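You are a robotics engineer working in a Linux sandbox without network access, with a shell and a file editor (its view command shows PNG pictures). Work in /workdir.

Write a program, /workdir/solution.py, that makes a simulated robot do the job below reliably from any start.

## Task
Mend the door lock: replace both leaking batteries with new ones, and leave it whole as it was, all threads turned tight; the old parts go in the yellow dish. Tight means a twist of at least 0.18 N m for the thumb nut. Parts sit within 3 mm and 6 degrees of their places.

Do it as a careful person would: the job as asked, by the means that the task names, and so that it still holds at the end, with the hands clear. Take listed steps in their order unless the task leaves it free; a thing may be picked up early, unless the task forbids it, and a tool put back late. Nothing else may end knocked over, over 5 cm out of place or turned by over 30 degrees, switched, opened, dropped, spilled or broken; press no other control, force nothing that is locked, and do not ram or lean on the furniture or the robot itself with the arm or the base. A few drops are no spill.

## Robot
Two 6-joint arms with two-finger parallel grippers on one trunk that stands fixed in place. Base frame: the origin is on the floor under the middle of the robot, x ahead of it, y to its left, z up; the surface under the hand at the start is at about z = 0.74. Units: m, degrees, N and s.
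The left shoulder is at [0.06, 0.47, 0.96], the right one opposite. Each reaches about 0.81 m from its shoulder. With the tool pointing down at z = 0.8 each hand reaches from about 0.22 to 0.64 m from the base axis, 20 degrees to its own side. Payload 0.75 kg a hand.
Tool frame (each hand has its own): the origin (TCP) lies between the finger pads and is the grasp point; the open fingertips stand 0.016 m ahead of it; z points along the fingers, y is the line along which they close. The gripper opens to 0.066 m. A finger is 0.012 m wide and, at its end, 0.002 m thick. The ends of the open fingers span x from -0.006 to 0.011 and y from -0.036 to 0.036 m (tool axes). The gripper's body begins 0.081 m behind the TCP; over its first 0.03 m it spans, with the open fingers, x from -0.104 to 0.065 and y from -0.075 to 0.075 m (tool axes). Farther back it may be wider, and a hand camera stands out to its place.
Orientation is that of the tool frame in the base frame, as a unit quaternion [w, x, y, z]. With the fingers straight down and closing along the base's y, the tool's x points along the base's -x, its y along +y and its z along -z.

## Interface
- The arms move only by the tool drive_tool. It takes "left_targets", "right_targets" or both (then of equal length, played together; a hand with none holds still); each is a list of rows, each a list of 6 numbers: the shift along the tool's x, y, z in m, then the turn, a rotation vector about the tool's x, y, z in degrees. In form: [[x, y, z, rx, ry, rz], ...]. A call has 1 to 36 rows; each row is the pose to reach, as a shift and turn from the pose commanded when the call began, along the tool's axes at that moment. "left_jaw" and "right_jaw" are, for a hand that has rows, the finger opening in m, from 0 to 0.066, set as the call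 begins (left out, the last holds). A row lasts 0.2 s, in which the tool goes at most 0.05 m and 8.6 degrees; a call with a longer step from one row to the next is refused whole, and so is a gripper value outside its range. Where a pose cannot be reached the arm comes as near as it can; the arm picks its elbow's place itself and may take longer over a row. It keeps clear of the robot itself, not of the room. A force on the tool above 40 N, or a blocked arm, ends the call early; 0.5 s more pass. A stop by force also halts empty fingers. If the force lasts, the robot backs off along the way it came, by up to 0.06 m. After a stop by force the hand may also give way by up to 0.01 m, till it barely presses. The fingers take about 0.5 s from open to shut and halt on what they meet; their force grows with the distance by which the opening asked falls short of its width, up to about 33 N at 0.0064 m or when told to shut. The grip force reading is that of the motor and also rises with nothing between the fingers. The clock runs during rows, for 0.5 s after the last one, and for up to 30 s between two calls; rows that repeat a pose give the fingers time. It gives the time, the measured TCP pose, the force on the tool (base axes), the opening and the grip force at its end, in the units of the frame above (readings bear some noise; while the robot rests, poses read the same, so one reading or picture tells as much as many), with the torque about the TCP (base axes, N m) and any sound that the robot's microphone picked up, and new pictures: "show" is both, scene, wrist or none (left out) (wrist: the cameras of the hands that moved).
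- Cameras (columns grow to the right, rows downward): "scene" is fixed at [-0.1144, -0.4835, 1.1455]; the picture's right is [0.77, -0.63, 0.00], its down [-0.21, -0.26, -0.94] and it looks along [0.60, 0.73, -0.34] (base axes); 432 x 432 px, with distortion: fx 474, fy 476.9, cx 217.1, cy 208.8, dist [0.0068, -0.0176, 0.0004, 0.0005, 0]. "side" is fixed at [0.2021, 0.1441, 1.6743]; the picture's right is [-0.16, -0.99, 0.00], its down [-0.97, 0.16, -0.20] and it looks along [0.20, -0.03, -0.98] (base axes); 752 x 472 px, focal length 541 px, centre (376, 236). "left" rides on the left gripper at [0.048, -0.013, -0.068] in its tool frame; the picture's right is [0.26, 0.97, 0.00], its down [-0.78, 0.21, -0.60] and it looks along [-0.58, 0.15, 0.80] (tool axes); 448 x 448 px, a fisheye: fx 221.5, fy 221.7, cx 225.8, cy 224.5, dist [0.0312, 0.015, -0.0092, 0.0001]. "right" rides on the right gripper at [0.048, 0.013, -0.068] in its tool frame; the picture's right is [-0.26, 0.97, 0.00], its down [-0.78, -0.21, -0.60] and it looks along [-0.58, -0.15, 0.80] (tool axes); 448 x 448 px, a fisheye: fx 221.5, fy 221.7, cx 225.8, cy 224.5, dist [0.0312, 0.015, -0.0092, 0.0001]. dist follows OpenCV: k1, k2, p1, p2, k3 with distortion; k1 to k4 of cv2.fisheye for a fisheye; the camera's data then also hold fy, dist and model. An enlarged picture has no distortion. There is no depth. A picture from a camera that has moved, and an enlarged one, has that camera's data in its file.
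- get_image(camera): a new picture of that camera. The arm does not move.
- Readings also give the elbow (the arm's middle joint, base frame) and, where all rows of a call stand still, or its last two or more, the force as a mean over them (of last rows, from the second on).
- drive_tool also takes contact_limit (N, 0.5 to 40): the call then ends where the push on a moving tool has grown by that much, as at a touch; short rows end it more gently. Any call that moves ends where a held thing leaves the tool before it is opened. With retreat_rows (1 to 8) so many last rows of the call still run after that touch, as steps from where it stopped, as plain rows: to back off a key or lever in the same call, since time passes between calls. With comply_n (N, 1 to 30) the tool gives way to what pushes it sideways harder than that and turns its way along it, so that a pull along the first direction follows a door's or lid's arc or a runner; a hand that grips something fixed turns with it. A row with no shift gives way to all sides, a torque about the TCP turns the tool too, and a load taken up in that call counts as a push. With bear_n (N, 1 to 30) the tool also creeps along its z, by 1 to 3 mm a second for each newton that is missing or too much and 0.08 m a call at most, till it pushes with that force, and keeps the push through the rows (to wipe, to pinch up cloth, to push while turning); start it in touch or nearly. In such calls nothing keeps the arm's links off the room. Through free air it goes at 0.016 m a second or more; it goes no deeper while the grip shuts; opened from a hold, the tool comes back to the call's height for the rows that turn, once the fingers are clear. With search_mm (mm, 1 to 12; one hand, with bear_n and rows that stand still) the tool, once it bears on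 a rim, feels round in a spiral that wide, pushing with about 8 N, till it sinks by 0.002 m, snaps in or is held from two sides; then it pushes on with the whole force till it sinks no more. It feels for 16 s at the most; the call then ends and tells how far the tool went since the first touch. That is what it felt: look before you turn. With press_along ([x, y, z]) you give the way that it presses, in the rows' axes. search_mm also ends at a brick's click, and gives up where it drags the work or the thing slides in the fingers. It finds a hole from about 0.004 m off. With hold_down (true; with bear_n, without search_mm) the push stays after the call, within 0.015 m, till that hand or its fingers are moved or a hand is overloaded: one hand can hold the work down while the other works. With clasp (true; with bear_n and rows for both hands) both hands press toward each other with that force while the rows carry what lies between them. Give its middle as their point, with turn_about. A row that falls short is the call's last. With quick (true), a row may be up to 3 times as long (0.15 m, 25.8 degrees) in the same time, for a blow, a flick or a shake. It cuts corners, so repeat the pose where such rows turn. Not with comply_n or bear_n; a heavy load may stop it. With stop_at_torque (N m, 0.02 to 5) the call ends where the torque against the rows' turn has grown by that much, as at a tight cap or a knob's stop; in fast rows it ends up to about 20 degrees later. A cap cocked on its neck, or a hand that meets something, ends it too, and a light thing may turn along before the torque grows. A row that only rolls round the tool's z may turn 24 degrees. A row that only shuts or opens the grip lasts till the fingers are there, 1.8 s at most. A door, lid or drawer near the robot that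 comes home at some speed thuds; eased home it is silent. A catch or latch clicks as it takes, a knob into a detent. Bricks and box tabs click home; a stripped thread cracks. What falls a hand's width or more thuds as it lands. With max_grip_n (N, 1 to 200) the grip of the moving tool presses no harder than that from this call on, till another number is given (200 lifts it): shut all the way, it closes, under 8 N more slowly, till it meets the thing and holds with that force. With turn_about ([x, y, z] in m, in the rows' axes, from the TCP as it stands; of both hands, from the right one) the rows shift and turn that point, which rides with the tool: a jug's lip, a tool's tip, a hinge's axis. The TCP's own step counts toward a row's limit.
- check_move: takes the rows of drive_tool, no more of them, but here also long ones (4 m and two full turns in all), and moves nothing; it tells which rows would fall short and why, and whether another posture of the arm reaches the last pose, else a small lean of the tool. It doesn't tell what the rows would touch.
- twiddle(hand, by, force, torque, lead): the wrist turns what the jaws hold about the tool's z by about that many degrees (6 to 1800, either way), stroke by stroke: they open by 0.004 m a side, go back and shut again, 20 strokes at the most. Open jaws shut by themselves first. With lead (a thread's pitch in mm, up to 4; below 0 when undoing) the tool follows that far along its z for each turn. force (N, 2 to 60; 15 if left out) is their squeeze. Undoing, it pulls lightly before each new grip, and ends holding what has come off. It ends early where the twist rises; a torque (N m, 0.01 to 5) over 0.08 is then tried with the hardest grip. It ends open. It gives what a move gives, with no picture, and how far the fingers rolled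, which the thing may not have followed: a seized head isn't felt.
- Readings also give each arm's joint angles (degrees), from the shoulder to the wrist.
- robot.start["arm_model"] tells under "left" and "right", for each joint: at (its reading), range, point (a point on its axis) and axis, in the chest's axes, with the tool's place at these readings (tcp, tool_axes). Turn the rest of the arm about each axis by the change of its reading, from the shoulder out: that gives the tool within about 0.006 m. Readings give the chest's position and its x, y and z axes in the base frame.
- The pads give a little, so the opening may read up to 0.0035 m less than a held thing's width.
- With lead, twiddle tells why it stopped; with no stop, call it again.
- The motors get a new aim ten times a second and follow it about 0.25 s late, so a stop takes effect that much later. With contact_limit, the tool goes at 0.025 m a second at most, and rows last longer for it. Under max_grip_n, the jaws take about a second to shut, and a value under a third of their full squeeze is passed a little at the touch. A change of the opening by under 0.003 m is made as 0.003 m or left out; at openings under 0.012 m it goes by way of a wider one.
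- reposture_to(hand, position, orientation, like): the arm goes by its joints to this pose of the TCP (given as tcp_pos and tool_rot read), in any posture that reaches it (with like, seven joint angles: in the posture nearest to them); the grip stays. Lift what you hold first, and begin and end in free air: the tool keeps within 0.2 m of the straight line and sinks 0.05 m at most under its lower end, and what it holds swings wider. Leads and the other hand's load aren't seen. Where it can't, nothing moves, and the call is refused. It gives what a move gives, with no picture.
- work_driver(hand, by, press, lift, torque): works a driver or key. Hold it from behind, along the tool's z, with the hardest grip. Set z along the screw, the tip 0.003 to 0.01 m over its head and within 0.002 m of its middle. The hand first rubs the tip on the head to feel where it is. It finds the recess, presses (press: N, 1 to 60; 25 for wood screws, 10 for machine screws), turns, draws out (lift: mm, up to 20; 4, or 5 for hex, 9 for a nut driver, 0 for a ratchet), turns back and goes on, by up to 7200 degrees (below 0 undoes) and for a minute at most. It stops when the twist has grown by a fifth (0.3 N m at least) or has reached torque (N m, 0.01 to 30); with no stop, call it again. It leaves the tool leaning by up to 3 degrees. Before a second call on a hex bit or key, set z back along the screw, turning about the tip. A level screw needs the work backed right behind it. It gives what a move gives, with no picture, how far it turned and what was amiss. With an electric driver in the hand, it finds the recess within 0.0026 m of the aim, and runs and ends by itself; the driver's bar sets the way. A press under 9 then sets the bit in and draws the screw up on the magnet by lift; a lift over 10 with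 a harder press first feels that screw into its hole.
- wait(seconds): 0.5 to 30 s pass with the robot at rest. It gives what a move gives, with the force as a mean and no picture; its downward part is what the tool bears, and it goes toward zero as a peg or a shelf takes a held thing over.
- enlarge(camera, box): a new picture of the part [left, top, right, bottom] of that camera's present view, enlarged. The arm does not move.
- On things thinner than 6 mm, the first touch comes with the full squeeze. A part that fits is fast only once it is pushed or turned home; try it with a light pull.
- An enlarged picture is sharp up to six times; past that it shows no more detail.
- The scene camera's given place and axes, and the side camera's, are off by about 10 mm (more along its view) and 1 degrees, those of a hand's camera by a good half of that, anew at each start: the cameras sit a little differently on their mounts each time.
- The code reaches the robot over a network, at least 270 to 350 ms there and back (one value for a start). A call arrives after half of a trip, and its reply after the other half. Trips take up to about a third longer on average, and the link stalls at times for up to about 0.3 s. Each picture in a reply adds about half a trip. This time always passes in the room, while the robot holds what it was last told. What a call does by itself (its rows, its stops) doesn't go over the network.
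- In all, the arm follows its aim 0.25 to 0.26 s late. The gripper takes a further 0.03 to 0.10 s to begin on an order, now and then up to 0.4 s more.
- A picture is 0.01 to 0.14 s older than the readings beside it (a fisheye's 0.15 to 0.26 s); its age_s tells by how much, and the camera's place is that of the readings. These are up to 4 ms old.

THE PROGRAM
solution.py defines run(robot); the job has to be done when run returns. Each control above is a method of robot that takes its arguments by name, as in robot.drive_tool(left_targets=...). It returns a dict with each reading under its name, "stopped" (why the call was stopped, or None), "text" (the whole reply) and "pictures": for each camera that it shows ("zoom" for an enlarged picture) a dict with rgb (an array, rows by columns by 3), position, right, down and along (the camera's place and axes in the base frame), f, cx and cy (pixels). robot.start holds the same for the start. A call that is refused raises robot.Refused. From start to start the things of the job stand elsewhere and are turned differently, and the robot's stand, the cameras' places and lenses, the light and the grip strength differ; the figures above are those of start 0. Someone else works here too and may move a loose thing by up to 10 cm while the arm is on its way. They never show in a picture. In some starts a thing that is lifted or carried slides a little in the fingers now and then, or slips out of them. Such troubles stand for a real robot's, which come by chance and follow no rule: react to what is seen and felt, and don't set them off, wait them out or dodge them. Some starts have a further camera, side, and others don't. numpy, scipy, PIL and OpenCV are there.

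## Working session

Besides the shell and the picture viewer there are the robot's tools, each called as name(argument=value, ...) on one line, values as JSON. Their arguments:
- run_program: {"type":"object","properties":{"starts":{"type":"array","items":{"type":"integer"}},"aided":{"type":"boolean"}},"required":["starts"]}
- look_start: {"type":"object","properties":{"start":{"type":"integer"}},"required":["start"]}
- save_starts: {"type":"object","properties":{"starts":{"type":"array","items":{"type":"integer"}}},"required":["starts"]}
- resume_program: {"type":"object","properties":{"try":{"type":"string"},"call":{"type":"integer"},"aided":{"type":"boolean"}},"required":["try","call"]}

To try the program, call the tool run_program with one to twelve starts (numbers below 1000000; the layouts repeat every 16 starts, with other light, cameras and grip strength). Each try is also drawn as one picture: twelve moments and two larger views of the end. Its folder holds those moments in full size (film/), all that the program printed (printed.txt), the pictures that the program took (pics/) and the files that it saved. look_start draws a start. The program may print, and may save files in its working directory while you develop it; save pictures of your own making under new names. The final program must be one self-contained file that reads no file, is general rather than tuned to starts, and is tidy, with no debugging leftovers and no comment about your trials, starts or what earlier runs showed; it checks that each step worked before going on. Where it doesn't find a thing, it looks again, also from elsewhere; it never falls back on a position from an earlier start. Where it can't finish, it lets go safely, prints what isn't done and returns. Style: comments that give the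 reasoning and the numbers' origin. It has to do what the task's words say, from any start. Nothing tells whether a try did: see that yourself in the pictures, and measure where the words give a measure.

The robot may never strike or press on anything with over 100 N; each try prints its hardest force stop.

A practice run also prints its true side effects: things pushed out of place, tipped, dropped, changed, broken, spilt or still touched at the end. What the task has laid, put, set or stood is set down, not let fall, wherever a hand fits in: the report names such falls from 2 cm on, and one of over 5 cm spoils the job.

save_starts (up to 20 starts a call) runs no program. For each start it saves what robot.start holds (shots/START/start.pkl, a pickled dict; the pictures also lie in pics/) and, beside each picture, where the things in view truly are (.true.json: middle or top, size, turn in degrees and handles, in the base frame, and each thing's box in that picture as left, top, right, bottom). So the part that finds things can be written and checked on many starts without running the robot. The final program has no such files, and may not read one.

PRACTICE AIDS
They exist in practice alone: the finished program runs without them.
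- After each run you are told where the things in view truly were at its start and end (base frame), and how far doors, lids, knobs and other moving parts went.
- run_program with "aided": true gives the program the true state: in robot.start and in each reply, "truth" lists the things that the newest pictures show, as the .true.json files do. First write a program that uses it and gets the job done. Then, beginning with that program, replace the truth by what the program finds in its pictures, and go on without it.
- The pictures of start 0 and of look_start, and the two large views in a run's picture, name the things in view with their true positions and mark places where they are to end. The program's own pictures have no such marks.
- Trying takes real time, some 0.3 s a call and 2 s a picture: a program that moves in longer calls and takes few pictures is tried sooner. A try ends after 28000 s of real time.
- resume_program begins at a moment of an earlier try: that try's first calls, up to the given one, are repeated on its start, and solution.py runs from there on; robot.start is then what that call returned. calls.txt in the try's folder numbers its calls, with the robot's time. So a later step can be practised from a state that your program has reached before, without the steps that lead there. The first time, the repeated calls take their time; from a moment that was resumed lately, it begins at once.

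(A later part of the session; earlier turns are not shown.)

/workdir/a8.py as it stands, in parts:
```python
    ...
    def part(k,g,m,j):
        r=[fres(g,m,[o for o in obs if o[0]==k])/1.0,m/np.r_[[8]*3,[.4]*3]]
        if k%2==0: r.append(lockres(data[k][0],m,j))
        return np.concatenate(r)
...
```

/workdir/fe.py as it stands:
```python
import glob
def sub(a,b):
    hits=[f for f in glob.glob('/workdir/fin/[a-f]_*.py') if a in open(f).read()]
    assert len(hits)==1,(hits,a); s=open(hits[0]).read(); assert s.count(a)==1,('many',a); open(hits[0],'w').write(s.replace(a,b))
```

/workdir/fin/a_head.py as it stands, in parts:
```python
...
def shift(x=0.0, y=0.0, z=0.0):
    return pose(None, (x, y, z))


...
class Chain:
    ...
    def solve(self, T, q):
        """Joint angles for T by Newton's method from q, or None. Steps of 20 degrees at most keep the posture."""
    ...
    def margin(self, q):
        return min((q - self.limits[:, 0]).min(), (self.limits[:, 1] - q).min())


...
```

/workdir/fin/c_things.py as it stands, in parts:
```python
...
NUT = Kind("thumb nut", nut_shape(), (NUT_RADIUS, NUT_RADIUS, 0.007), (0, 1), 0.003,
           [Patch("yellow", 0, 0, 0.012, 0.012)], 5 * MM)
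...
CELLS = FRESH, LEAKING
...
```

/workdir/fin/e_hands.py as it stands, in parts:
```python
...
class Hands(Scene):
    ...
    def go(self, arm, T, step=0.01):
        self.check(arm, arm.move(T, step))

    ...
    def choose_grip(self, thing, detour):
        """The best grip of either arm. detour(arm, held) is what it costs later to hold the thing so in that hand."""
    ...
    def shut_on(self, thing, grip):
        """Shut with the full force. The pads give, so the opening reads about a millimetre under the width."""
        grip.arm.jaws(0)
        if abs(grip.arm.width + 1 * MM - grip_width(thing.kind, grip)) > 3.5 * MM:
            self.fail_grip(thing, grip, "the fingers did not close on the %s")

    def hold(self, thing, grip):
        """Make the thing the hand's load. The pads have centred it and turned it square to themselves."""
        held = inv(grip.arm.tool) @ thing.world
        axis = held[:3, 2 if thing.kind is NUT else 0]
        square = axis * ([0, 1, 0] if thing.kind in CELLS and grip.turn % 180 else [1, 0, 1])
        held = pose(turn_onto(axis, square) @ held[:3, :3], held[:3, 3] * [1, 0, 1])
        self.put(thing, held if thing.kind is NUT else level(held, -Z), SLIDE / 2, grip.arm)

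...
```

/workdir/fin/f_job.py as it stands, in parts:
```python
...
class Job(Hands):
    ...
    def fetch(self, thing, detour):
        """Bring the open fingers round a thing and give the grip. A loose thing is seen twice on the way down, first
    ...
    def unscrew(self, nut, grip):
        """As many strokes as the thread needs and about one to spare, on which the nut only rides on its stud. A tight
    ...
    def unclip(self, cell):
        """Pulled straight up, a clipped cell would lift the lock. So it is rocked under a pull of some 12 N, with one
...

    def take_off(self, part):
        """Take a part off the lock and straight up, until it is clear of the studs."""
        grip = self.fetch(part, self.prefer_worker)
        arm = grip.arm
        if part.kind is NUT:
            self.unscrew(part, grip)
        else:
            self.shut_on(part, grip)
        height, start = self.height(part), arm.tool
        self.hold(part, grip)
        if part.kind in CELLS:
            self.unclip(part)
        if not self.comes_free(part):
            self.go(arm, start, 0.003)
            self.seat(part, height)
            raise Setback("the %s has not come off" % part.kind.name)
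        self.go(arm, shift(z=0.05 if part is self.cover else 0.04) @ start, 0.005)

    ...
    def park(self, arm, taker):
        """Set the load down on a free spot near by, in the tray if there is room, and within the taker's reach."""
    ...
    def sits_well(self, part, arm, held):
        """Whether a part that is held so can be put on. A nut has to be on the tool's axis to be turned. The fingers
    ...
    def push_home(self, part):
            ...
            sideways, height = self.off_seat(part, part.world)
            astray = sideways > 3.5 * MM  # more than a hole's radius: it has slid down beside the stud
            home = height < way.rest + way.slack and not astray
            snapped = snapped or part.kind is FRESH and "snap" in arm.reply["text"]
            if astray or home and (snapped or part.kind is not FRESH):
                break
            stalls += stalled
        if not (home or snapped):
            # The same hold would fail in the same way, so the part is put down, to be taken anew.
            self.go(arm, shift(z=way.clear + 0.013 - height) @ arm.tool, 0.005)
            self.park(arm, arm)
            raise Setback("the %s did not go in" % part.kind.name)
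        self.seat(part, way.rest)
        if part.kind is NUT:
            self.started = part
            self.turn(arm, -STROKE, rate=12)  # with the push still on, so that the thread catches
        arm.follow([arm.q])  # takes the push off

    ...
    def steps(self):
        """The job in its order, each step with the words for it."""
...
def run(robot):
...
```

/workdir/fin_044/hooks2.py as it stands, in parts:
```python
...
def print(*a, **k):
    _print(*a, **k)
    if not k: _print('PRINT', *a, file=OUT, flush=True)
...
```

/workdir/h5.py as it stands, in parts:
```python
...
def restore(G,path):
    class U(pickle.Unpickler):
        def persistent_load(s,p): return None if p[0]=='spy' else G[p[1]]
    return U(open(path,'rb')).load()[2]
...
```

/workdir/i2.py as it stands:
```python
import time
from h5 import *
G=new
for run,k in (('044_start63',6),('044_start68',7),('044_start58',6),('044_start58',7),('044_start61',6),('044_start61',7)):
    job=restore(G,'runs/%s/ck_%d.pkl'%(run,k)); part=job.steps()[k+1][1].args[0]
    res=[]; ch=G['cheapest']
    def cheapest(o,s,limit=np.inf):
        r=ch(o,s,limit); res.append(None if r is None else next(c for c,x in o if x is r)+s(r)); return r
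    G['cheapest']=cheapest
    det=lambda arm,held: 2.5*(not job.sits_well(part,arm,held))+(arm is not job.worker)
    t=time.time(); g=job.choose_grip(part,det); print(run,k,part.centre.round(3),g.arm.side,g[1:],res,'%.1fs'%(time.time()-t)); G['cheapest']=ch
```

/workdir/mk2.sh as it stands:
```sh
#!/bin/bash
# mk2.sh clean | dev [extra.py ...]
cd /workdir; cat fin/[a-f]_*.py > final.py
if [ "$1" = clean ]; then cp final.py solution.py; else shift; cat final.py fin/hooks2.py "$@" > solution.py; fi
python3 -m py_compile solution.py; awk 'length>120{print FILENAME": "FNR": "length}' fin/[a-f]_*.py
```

```bash
cd /workdir; cat > p2.py <<'E'
from fe import sub
sub('''    def take_off(self, part):
        """Take a part off the lock and straight up, until it is clear of the studs."""
        grip = self.fetch(part, self.prefer_worker)
        arm = grip.arm
        if part.kind is NUT:
            self.unscrew(part, grip)
        else:
            self.shut_on(part, grip)
        height, start = self.height(part), arm.tool
        self.hold(part, grip)
        if part.kind in CELLS:
            self.unclip(part)
''','''    def take_off(self, part):
        grip = self.fetch(part, self.prefer_worker)
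        if part.kind is NUT:
            self.unscrew(part, grip)
        else:
            self.shut_on(part, grip)
        self.hold(part, grip)
        self.draw_off(part)

    def draw_off(self, part):
        """Take the part in the fingers straight up off the lock, until it is clear of the studs."""
        arm = part.holder
        height, start = self.height(part), arm.tool
        if part.kind in CELLS:
            self.unclip(part)
''')
sub('''            # The same hold would fail in the same way, so the part is put down, to be taken anew.
            self.go(arm, shift(z=way.clear + 0.013 - height) @ arm.tool, 0.005)
            self.park(arm, arm)
''','''            self.draw_off(part)
            self.park(arm, arm)  # the same hold would fail in the same way, so it is to be taken anew
''')
E
python3 p2.py; ./mk2.sh dev; sed -i "s/('044_start68',7),//" i2.py; python3 i2.py; grep -n "CHECKPOINT\|again" runs/044_start58/log.txt runs/044_start68/log.txt runs/044_start61/log.txt
```

```text
044_start63 6 [0.513 0.167 0.749] left (0, 0, -5, 0.45) [np.float64(6.514345121621194)] 9.0s
044_start58 6 [ 0.543 -0.003  0.752] right (180, 5, -25, 0) [np.float64(7.910357550672273)] 30.7s
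044_start58 7 [ 0.598 -0.071  0.748] right (0, 15, 20, 0) [np.float64(8.369669673770286)] 13.6s
044_start61 6 [0.476 0.038 0.756] left (180, 5, 0, 0) [np.float64(0.8332363311668904)] 0.1s
044_start61 7 [0.486 0.163 0.763] left (180, 0, 0, 0) [np.float64(0.28024634892010253)] 0.1s
runs/044_start58/log.txt:51:CHECKPOINT 0 call 26
runs/044_start58/log.txt:120:CHECKPOINT 1 call 86
runs/044_start58/log.txt:174:CHECKPOINT 2 call 141
runs/044_start58/log.txt:192:CHECKPOINT 3 call 158
runs/044_start58/log.txt:211:CHECKPOINT 4 call 175
runs/044_start58/log.txt:236:CHECKPOINT 5 call 203
runs/044_start58/log.txt:264:CHECKPOINT 6 call 228
runs/044_start58/log.txt:316:CHECKPOINT 7 call 283
runs/044_start58/log.txt:326:PRINT Trying again, as there is no sign of the fresh cell.
runs/044_start58/log.txt:359:PRINT Trying again, as the fresh cell did not go in.
runs/044_start58/log.txt:379:PRINT Trying again, as the fresh cell did not go in.
runs/044_start58/log.txt:392:PRINT Trying again, as the fresh cell has slid in the fingers.
runs/044_start58/log.txt:434:CHECKPOINT 8 call 391
runs/044_start58/log.txt:439:CHECKPOINT 9 call 393
runs/044_start58/log.txt:469:CHECKPOINT 10 call 419
runs/044_start58/log.txt:497:CHECKPOINT 11 call 445
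runs/044_start58/log.txt:572:CHECKPOINT 12 call 531
runs/044_start58/log.txt:649:CHECKPOINT 13 call 634
runs/044_start68/log.txt:50:CHECKPOINT 0 call 26
runs/044_start68/log.txt:120:CHECKPOINT 1 call 85
runs/044_start68/log.txt:174:CHECKPOINT 2 call 148
runs/044_start68/log.txt:191:CHECKPOINT 3 call 166
runs/044_start68/log.txt:209:CHECKPOINT 4 call 185
runs/044_start68/log.txt:234:CHECKPOINT 5 call 210
runs/044_start68/log.txt:259:CHECKPOINT 6 call 234
runs/044_start68/log.txt:270:PRINT Trying again, as the fingers did not close on the fresh cell.
runs/044_start68/log.txt:278:PRINT Trying again, as there is no sign of the fresh cell.
runs/044_start61/log.txt:49:CHECKPOINT 0 call 26
runs/044_start61/log.txt:117:CHECKPOINT 1 call 87
runs/044_start61/log.txt:170:CHECKPOINT 2 call 147
runs/044_start61/log.txt:188:CHECKPOINT 3 call 165
runs/044_start61/log.txt:207:CHECKPOINT 4 call 184
runs/044_start61/log.txt:232:CHECKPOINT 5 call 211
runs/044_start61/log.txt:240:PRINT Trying again, as the fingers did not close on the leaking cell.
runs/044_start61/log.txt:247:PRINT Trying again, as the fingers did not close on the leaking cell.
runs/044_start61/log.txt:271:CHECKPOINT 6 call 255
runs/044_start61/log.txt:320:CHECKPOINT 7 call 301
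runs/044_start61/log.txt:351:CHECKPOINT 8 call 331
runs/044_start61/log.txt:356:CHECKPOINT 9 call 333
runs/044_start61/log.txt:386:CHECKPOINT 10 call 361
runs/044_start61/log.txt:415:CHECKPOINT 11 call 389
runs/044_start61/log.txt:491:CHECKPOINT 12 call 483
runs/044_start61/log.txt:564:CHECKPOINT 13 call 580
```

```bash
cd /workdir; cat > i3.py <<'E'
import time,cProfile,pstats
from h5 import *
G=new
job=restore(G,'runs/044_start58/ck_6.pkl'); part=job.steps()[7][1].args[0]
det=lambda arm,held: 2.5*(not job.sits_well(part,arm,held))+(arm is not job.worker)
cProfile.run('job.choose_grip(part,det)','prof')
pstats.Stats('prof').sort_stats('cumtime').print_stats(16)
E
python3 i3.py | tail -24
```

```text
         28055750 function calls (28055746 primitive calls) in 50.544 seconds

   Ordered by: cumulative time
   List reduced from 172 to 16 due to restriction <16>

   ncalls  tottime  percall  cumtime  percall filename:lineno(function)
        1    0.000    0.000   50.544   50.544 {built-in method builtins.exec}
        1    0.000    0.000   50.544   50.544 <string>:1(<module>)
        1    0.006    0.006   50.544   50.544 <string>:1329(choose_grip)
        1    0.016    0.016   50.477   50.477 <string>:119(cheapest)
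     3180    0.060    0.000   50.461    0.016 <string>:1350(surcharge)
     2716    0.160    0.000   42.278    0.016 <string>:1231(crowding)
     2990    0.077    0.000   40.684    0.014 <string>:259(joints_for)
     2990    0.953    0.000   39.512    0.013 <string>:173(solve)
     2633    0.016    0.000   38.870    0.015 <string>:270(leeway)
    80879    0.794    0.000   32.291    0.000 <string>:168(miss)
    83869    5.718    0.000   19.368    0.000 <string>:158(forward)
    80879    3.296    0.000   11.173    0.000 <string>:50(rotvec)
     6360    0.361    0.000    6.171    0.001 <string>:1315(grip_pose)
```

```bash
cd /workdir; cat > i4.py <<'E'
import time,collections
from h5 import *
G=new
cnt=collections.Counter(); n=[0]
miss=G['Chain'].miss; solve=G['Chain'].solve
def m(s,T,q): n[0]+=1; return miss(s,T,q)
def sv(s,T,q):
    n[0]=0; r=solve(s,T,q); cnt[(n[0], r is not None and bool(s.margin(np.r_[r[:5],0])>2))]+=1; return r
G['Chain'].miss=m; G['Chain'].solve=sv
for run,k in (('044_start58',6),('044_start58',7),('044_start63',6)):
    job=restore(G,'runs/%s/ck_%d.pkl'%(run,k)); part=job.steps()[k+1][1].args[0]
    det=lambda arm,held: 2.5*(not job.sits_well(part,arm,held))+(arm is not job.worker)
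    job.choose_grip(part,det)
print(sorted(cnt.items()))
E
python3 i4.py
```

```text
[((4, True), 44), ((5, True), 935), ((6, False), 23), ((6, True), 839), ((7, False), 78), ((7, True), 237), ((8, False), 12), ((8, True), 102), ((9, False), 2), ((9, True), 64), ((10, False), 5), ((10, True), 227), ((11, False), 23), ((11, True), 205), ((12, False), 35), ((12, True), 246), ((13, False), 33), ((13, True), 184), ((14, False), 24), ((14, True), 141), ((15, False), 19), ((15, True), 61), ((16, False), 16), ((16, True), 41), ((17, False), 13), ((17, True), 11), ((18, False), 4), ((40, False), 2378)]
```

```bash
cd /workdir; python3 -c "
from fe import sub
sub('for _ in range(40):','for _ in range(20):')"; ./mk2.sh dev; python3 i2.py
```

```text
044_start63 6 [0.513 0.167 0.749] left (0, 0, -5, 0.45) [np.float64(6.514345121621194)] 9.7s
044_start58 6 [ 0.543 -0.003  0.752] right (180, 5, -25, 0) [np.float64(7.910357550672273)] 25.7s
044_start58 7 [ 0.598 -0.071  0.748] right (0, 15, 20, 0) [np.float64(8.369669673770286)] 12.3s
044_start61 6 [0.476 0.038 0.756] left (180, 5, 0, 0) [np.float64(0.8332363311668904)] 0.1s
044_start61 7 [0.486 0.163 0.763] left (180, 0, 0, 0) [np.float64(0.28024634892010253)] 0.1s
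```

run_program(starts=[68,63,58,61,70,71,72,73,74,75])

```text
start 68: the program ran to its end; ended at 1310 s after 576 calls; force stops 0; side effects: none; picture: runs/045_start68/film.png
truly, at the start (base frame, m): door lock middle [0.413, 0.28, 0.778], turned -114.0 degrees; battery cover middle [0.36, 0.243, 0.779], turned -114.0 degrees; fresh battery middle [0.519, 0.022, 0.758], turned 100.0 degrees; fresh battery middle [0.528, -0.041, 0.754], turned -179.0 degrees; thumb nut middle [0.381, 0.289, 0.803], turned -114.0 degrees; thumb nut middle [0.34, 0.197, 0.803], turned -114.0 degrees; yellow dish top [0.358, 0.041, 0.75], turned -89.0 degrees; yellow dish middle [0.358, 0.041, 0.758], turned -89.0 degrees; cell rest middle [0.467, -0.025, 0.753], turned -89.0 degrees; repair tray middle [0.387, 0.163, 0.747], turned -89.0 degrees; recycling tub middle [0.418, -0.21, 0.75], turned -90.0 degrees; leaflet middle [0.677, 0.122, 0.873], turned -87.0 degrees
truly, at the end (base frame, m): door lock middle [0.409, 0.28, 0.778], turned -116.0 degrees; battery cover middle [0.355, 0.246, 0.779], turned -116.0 degrees; fresh battery middle [0.364, 0.262, 0.773], turned -117.0 degrees; fresh battery middle [0.347, 0.228, 0.773], turned 65.0 degrees; thumb nut middle [0.377, 0.29, 0.803], turned 14.0 degrees; thumb nut middle [0.333, 0.201, 0.803], turned -13.0 degrees; leaking battery middle [0.358, 0.037, 0.759], turned -120.0 degrees; leaking battery middle [0.377, 0.069, 0.759], turned -89.0 degrees; yellow dish top [0.359, 0.04, 0.75], turned -89.0 degrees; recycling tub middle [0.418, -0.21, 0.75], turned -90.0 degrees; repair tray middle [0.388, 0.162, 0.747], turned -89.0 degrees; green tea tin middle [0.368, -0.83, 0.777], turned -90.0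 degrees
Both cells are changed, the old ones lie in the dish, and the lock is closed with its nuts tight.

start 63: the program ran to its end; ended at 1206 s after 549 calls; force stops 0; side effects: none; picture: runs/045_start63/film.png
truly, at the start (base frame, m): door lock middle [0.395, 0.249, 0.778], turned -81.0 degrees; battery cover middle [0.37, 0.19, 0.779], turned -81.0 degrees; fresh battery middle [0.284, 0.224, 0.755], turned 0.0 degrees; fresh battery middle [0.514, 0.172, 0.748], turned 144.0 degrees; thumb nut middle [0.363, 0.24, 0.803], turned -81.0 degrees; thumb nut middle [0.378, 0.141, 0.803], turned -81.0 degrees; yellow dish top [0.304, 0.026, 0.75], turned -83.0 degrees; yellow dish middle [0.304, 0.026, 0.758], turned -83.0 degrees; cell rest middle [0.437, 0.047, 0.753], turned -83.0 degrees; recycling tub middle [0.418, -0.21, 0.75], turned -90.0 degrees; repair tray middle [0.34, 0.226, 0.747], turned -83.0 degrees; leaflet middle [0.663, 0.192, 0.873], turned -88.0 degrees
truly, at the end (base frame, m): door lock middle [0.393, 0.248, 0.778], turned -83.0 degrees; battery cover middle [0.367, 0.189, 0.779], turned -83.0 degrees; fresh battery middle [0.369, 0.17, 0.773], turned -83.0 degrees; fresh battery middle [0.365, 0.208, 0.773], turned -83.0 degrees; thumb nut middle [0.361, 0.239, 0.803], turned 64.0 degrees; thumb nut middle [0.373, 0.14, 0.803], turned 78.0 degrees; leaking battery middle [0.303, 0.023, 0.759], turned -83.0 degrees; leaking battery middle [0.296, 0.056, 0.759], turned 7.0 degrees; yellow dish top [0.305, 0.025, 0.75], turned -83.0 degrees; repair tray middle [0.341, 0.226, 0.747], turned -83.0 degrees; recycling tub middle [0.418, -0.21, 0.75], turned -90.0 degrees; green tea tin middle [0.368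, -0.83, 0.777], turned -90.0 degrees
Both cells are changed, the old ones lie in the dish, and the lock is closed with its nuts tight.

start 58: the program ran to its end; ended at 1730 s after 783 calls; force stops 0; side effects: none; picture: runs/045_start58/film.png
truly, at the start (base frame, m): door lock middle [0.413, 0.183, 0.778], turned -126.0 degrees; battery cover middle [0.354, 0.158, 0.779], turned -126.0 degrees; fresh battery middle [0.535, -0.005, 0.754], turned -156.0 degrees; fresh battery middle [0.589, -0.073, 0.748], turned 175.0 degrees; thumb nut middle [0.383, 0.198, 0.803], turned -126.0 degrees; thumb nut middle [0.324, 0.118, 0.803], turned -126.0 degrees; yellow dish top [0.346, -0.075, 0.75], turned -87.0 degrees; yellow dish middle [0.346, -0.075, 0.758], turned -87.0 degrees; cell rest middle [0.481, -0.064, 0.753], turned -87.0 degrees; repair tray middle [0.398, 0.122, 0.747], turned -87.0 degrees; recycling tub middle [0.518, -0.26, 0.75], turned -90.0 degrees; leaflet middle [0.738, 0.1, 0.873], turned -85.0 degrees
truly, at the end (base frame, m): door lock middle [0.411, 0.182, 0.778], turned -127.0 degrees; battery cover middle [0.352, 0.158, 0.779], turned -127.0 degrees; fresh battery middle [0.363, 0.174, 0.774], turned 54.0 degrees; fresh battery middle [0.34, 0.143, 0.774], turned -130.0 degrees; thumb nut middle [0.456, 0.168, 0.753], turned -148.0 degrees; thumb nut middle [0.321, 0.119, 0.803], turned -34.0 degrees; leaking battery middle [0.342, -0.064, 0.759], turned -132.0 degrees; leaking battery middle [0.343, -0.102, 0.759], turned -147.0 degrees; yellow dish top [0.347, -0.076, 0.75], turned -87.0 degrees; recycling tub middle [0.518, -0.26, 0.75], turned -90.0 degrees; repair tray middle [0.399, 0.121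, 0.747], turned -87.0 degrees
Trying again, as the thumb nut did not go in.
Trying again, as the thumb nut did not go in.
Trying again, as the thumb nut slipped out of the fingers.
Trying again, as the thumb nut did not go in.
Trying again, as the thumb nut did not go in.
Trying again, as the thumb nut did not go in.
Trying again, as the thumb nut did not go in.
Trying again, as the thumb nut did not go in.
Stopped, as one step has failed eight times. Not done: put on and tighten a thumb nut; count the leaking cells in the dish.

start 61: the program ran to its end; ended at 1403 s after 638 calls; force stops 0; side effects: none; picture: runs/045_start61/film.png
truly, at the start (base frame, m): door lock middle [0.357, 0.203, 0.778], turned -96.0 degrees; battery cover middle [0.319, 0.151, 0.779], turned -96.0 degrees; fresh battery middle [0.484, 0.163, 0.762], turned -58.0 degrees; fresh battery middle [0.473, 0.038, 0.759], turned -91.0 degrees; thumb nut middle [0.324, 0.201, 0.803], turned -96.0 degrees; thumb nut middle [0.313, 0.102, 0.803], turned -96.0 degrees; yellow dish top [0.29, -0.063, 0.75], turned -86.0 degrees; yellow dish middle [0.29, -0.063, 0.758], turned -86.0 degrees; cell rest middle [0.425, -0.049, 0.753], turned -86.0 degrees; repair tray middle [0.337, 0.135, 0.747], turned -86.0 degrees; recycling tub middle [0.418, -0.26, 0.75], turned -90.0 degrees; leaflet middle [0.636, 0.08, 0.873], turned -88.0 degrees
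truly, at the end (base frame, m): door lock middle [0.356, 0.202, 0.778], turned -97.0 degrees; battery cover middle [0.317, 0.151, 0.779], turned -97.0 degrees; fresh battery middle [0.315, 0.132, 0.774], turned -97.0 degrees; fresh battery middle [0.32, 0.17, 0.773], turned -97.0 degrees; thumb nut middle [0.323, 0.201, 0.803], turned 39.0 degrees; thumb nut middle [0.311, 0.101, 0.803], turned 62.0 degrees; leaking battery middle [0.291, -0.065, 0.759], turned -101.0 degrees; leaking battery middle [0.296, -0.034, 0.759], turned -177.0 degrees; yellow dish top [0.291, -0.065, 0.75], turned -86.0 degrees; recycling tub middle [0.418, -0.26, 0.75], turned -90.0 degrees; repair tray middle [0.338, 0.134, 0.747], turned -86.0 degrees
Trying again, as the fresh cell did not go in.
Trying again, as the thumb nut slipped out of the fingers.
Trying again, as the thumb nut has slid in the fingers.
Both cells are changed, the old ones lie in the dish, and the lock is closed with its nuts tight.

start 70: the program ran to its end; ended at 1252 s after 537 calls; force stops 0; side effects: none; picture: runs/045_start70/film.png
truly, at the start (base frame, m): door lock middle [0.324, 0.269, 0.778], turned -84.0 degrees; battery cover middle [0.298, 0.211, 0.779], turned -84.0 degrees; fresh battery middle [0.492, 0.065, 0.748], turned -107.0 degrees; fresh battery middle [0.407, 0.207, 0.755], turned 13.0 degrees; thumb nut middle [0.292, 0.261, 0.803], turned -84.0 degrees; thumb nut middle [0.303, 0.161, 0.803], turned -84.0 degrees; yellow dish top [0.25, -0.024, 0.75], turned -89.0 degrees; yellow dish middle [0.25, -0.024, 0.758], turned -89.0 degrees; cell rest middle [0.385, -0.017, 0.753], turned -89.0 degrees; repair tray middle [0.307, 0.172, 0.747], turned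 -89.0 degrees; recycling tub middle [0.418, -0.21, 0.75], turned -90.0 degrees; leaflet middle [0.659, 0.243, 0.873], turned -96.0 degrees
truly, at the end (base frame, m): door lock middle [0.322, 0.269, 0.778], turned -85.0 degrees; battery cover middle [0.294, 0.213, 0.779], turned -85.0 degrees; fresh battery middle [0.295, 0.193, 0.773], turned -85.0 degrees; fresh battery middle [0.292, 0.231, 0.774], turned 99.0 degrees; thumb nut middle [0.289, 0.262, 0.803], turned -20.0 degrees; thumb nut middle [0.298, 0.162, 0.803], turned 40.0 degrees; leaking battery middle [0.262, -0.032, 0.759], turned 91.0 degrees; leaking battery middle [0.254, -0.003, 0.759], turned 91.0 degrees; yellow dish top [0.251, -0.025, 0.75], turned -89.0 degrees; recycling tub middle [0.418, -0.21, 0.75], turned -90.0 degrees; repair tray middle [0.307, 0.172, 0.747], turned -89.0 degrees; green tea tin middle [0.368, -0.83, 0.777], turned -90.0 degrees
Both cells are changed, the old ones lie in the dish, and the lock is closed with its nuts tight.

start 71: the program ran to its end; ended at 1374 s after 600 calls; force stops 0; side effects: none; picture: runs/045_start71/film.png
truly, at the start (base frame, m): door lock middle [0.388, 0.124, 0.778], turned -97.0 degrees; battery cover middle [0.349, 0.073, 0.779], turned -97.0 degrees; fresh battery middle [0.539, 0.024, 0.748], turned -144.0 degrees; fresh battery middle [0.543, -0.104, 0.748], turned -73.0 degrees; thumb nut middle [0.355, 0.122, 0.803], turned -97.0 degrees; thumb nut middle [0.343, 0.023, 0.803], turned -97.0 degrees; yellow dish top [0.308, -0.12, 0.75], turned -90.0 degrees; yellow dish middle [0.308, -0.12, 0.758], turned -90.0 degrees; cell rest middle [0.443, -0.115, 0.753], turned -90.0 degrees; repair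 tray middle [0.368, 0.075, 0.747], turned -90.0 degrees; recycling tub middle [0.468, -0.31, 0.75], turned -90.0 degrees; leaflet middle [0.727, -0.011, 0.873], turned -95.0 degrees
truly, at the end (base frame, m): door lock middle [0.381, 0.123, 0.778], turned -100.0 degrees; battery cover middle [0.338, 0.076, 0.779], turned -100.0 degrees; fresh battery middle [0.343, 0.094, 0.773], turned 80.0 degrees; fresh battery middle [0.336, 0.056, 0.773], turned -101.0 degrees; thumb nut middle [0.348, 0.124, 0.803], turned -127.0 degrees; thumb nut middle [0.33, 0.026, 0.803], turned 25.0 degrees; leaking battery middle [0.307, -0.104, 0.759], turned -89.0 degrees; leaking battery middle [0.308, -0.141, 0.759], turned -134.0 degrees; yellow dish top [0.309, -0.12, 0.75], turned -90.0 degrees; recycling tub middle [0.468, -0.31, 0.75], turned -90.0 degrees; yellow dish middle [0.309, -0.12, 0.758], turned -90.0 degrees
Both cells are changed, the old ones lie in the dish, and the lock is closed with its nuts tight.

start 72: the program ran to its end; ended at 1296 s after 568 calls; force stops 0; side effects: none; picture: runs/045_start72/film.png
truly, at the start (base frame, m): door lock middle [0.405, 0.203, 0.778], turned -80.0 degrees; battery cover middle [0.383, 0.143, 0.779], turned -80.0 degrees; fresh battery middle [0.549, -0.048, 0.759], turned 79.0 degrees; fresh battery middle [0.426, -0.164, 0.755], turned 61.0 degrees; thumb nut middle [0.374, 0.192, 0.803], turned -80.0 degrees; thumb nut middle [0.392, 0.094, 0.803], turned -80.0 degrees; yellow dish top [0.386, -0.03, 0.75], turned -4.0 degrees; yellow dish middle [0.386, -0.03, 0.758], turned -4.0 degrees; cell rest middle [0.485, -0.11, 0.753], turned -94.0 degrees; repair tray middle [0.423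, 0.085, 0.747], turned -94.0 degrees; recycling tub middle [0.468, -0.31, 0.75], turned -90.0 degrees; leaflet middle [0.727, 0.035, 0.873], turned -85.0 degrees
truly, at the end (base frame, m): door lock middle [0.404, 0.201, 0.778], turned -81.0 degrees; battery cover middle [0.381, 0.14, 0.779], turned -81.0 degrees; fresh battery middle [0.384, 0.122, 0.773], turned -81.0 degrees; fresh battery middle [0.378, 0.16, 0.773], turned -80.0 degrees; thumb nut middle [0.373, 0.191, 0.803], turned -8.0 degrees; thumb nut middle [0.389, 0.092, 0.803], turned 45.0 degrees; leaking battery middle [0.377, -0.022, 0.759], turned -79.0 degrees; leaking battery middle [0.412, -0.039, 0.759], turned -79.0 degrees; yellow dish top [0.387, -0.031, 0.75], turned -4.0 degrees; recycling tub middle [0.468, -0.31, 0.75], turned -90.0 degrees
Both cells are changed, the old ones lie in the dish, and the lock is closed with its nuts tight.

start 73: the program ran to its end; ended at 1456 s after 672 calls; force stops 1, the hardest at 40 N; side effects: none; picture: runs/045_start73/film.png
truly, at the start (base frame, m): door lock middle [0.408, 0.348, 0.778], turned -92.0 degrees; battery cover middle [0.374, 0.294, 0.779], turned -92.0 degrees; fresh battery middle [0.394, 0.162, 0.754], turned 86.0 degrees; fresh battery middle [0.501, 0.049, 0.761], turned 178.0 degrees; thumb nut middle [0.375, 0.344, 0.803], turned -92.0 degrees; thumb nut middle [0.372, 0.244, 0.803], turned -92.0 degrees; yellow dish top [0.284, 0.029, 0.75], turned -96.0 degrees; yellow dish middle [0.284, 0.029, 0.758], turned -96.0 degrees; cell rest middle [0.419, 0.02, 0.753], turned -96.0 degrees; repair tray middle [0.364, 0.217, 0.747], turned -96.0 degrees; recycling tub middle [0.468, -0.26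, 0.75], turned -90.0 degrees
truly, at the end (base frame, m): door lock middle [0.403, 0.345, 0.778], turned -95.0 degrees; battery cover middle [0.365, 0.293, 0.779], turned -95.0 degrees; fresh battery middle [0.364, 0.274, 0.773], turned -95.0 degrees; fresh battery middle [0.368, 0.312, 0.773], turned 85.0 degrees; thumb nut middle [0.37, 0.343, 0.803], turned 38.0 degrees; thumb nut middle [0.361, 0.243, 0.803], turned -69.0 degrees; leaking battery middle [0.291, 0.027, 0.759], turned -96.0 degrees; leaking battery middle [0.284, 0.061, 0.759], turned -6.0 degrees; yellow dish top [0.285, 0.028, 0.75], turned -96.0 degrees; repair tray middle [0.365, 0.216, 0.747], turned -96.0 degrees; recycling tub middle [0.468, -0.26, 0.75], turned -90.0 degrees
Trying again, as the thumb nut slipped out of the fingers.
Trying again, as the thumb nut has not come off.
Trying again, as the fresh cell did not go in.
Both cells are changed, the old ones lie in the dish, and the lock is closed with its nuts tight.

start 74: the program ran to its end; ended at 1375 s after 581 calls; force stops 0; side effects: none; picture: runs/045_start74/film.png
truly, at the start (base frame, m): door lock middle [0.413, 0.183, 0.778], turned -126.0 degrees; battery cover middle [0.354, 0.158, 0.779], turned -126.0 degrees; fresh battery middle [0.535, -0.005, 0.754], turned -156.0 degrees; fresh battery middle [0.589, -0.073, 0.748], turned 175.0 degrees; thumb nut middle [0.383, 0.198, 0.803], turned -126.0 degrees; thumb nut middle [0.324, 0.118, 0.803], turned -126.0 degrees; yellow dish top [0.347, -0.075, 0.75], turned -87.0 degrees; yellow dish middle [0.347, -0.075, 0.758], turned -87.0 degrees; repair tray middle [0.398, 0.122, 0.747], turned -87.0 degrees; cell rest middle [0.481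, -0.064, 0.753], turned -87.0 degrees
truly, at the end (base frame, m): door lock middle [0.412, 0.183, 0.778], turned -127.0 degrees; battery cover middle [0.353, 0.157, 0.779], turned -127.0 degrees; fresh battery middle [0.364, 0.173, 0.774], turned 53.0 degrees; fresh battery middle [0.342, 0.143, 0.774], turned -128.0 degrees; thumb nut middle [0.383, 0.198, 0.803], turned -18.0 degrees; thumb nut middle [0.323, 0.118, 0.803], turned -31.0 degrees; leaking battery middle [0.341, -0.065, 0.759], turned -132.0 degrees; leaking battery middle [0.345, -0.105, 0.759], turned -147.0 degrees; yellow dish top [0.347, -0.076, 0.75], turned -87.0 degrees; recycling tub middle [0.518, -0.26, 0.75], turned -90.0 degrees; repair tray middle [0.398, 0.122, 0.747], turned -87.0 degrees
Both cells are changed, the old ones lie in the dish, and the lock is closed with its nuts tight.

start 75: the program ran to its end; ended at 1379 s after 611 calls; force stops 0; side effects: none; picture: runs/045_start75/film.png
truly, at the start (base frame, m): door lock middle [0.379, 0.202, 0.778], turned -73.0 degrees; battery cover middle [0.364, 0.139, 0.779], turned -73.0 degrees; fresh battery middle [0.46, -0.171, 0.748], turned 86.0 degrees; fresh battery middle [0.537, 0.02, 0.748], turned -17.0 degrees; thumb nut middle [0.349, 0.187, 0.803], turned -73.0 degrees; thumb nut middle [0.379, 0.092, 0.803], turned -73.0 degrees; yellow dish top [0.289, -0.061, 0.75], turned -91.0 degrees; yellow dish middle [0.289, -0.061, 0.758], turned -91.0 degrees; cell rest middle [0.424, -0.058, 0.753], turned -91.0 degrees; repair tray middle [0.353, 0.133, 0.747], turned -91.0 degrees; recycling tub middle [0.468, -0.26, 0.75], turned -90.0 degrees; leaflet middle [0.71, 0.116, 0.873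], turned -80.0 degrees
truly, at the end (base frame, m): door lock middle [0.378, 0.201, 0.778], turned -74.0 degrees; battery cover middle [0.362, 0.139, 0.779], turned -73.0 degrees; fresh battery middle [0.368, 0.12, 0.773], turned -73.0 degrees; fresh battery middle [0.357, 0.157, 0.773], turned -74.0 degrees; thumb nut middle [0.348, 0.186, 0.803], turned -116.0 degrees; thumb nut middle [0.376, 0.091, 0.803], turned 11.0 degrees; leaking battery middle [0.285, -0.06, 0.759], turned -76.0 degrees; leaking battery middle [0.279, -0.027, 0.759], turned 0.0 degrees; yellow dish top [0.288, -0.061, 0.75], turned -90.0 degrees; recycling tub middle [0.468, -0.26, 0.75], turned -90.0 degrees; repair tray middle [0.353, 0.133, 0.747], turned -91.0 degrees
Trying again, as there is no sign of the thumb nut.
Both cells are changed, the old ones lie in the dish, and the lock is closed with its nuts tight.
```

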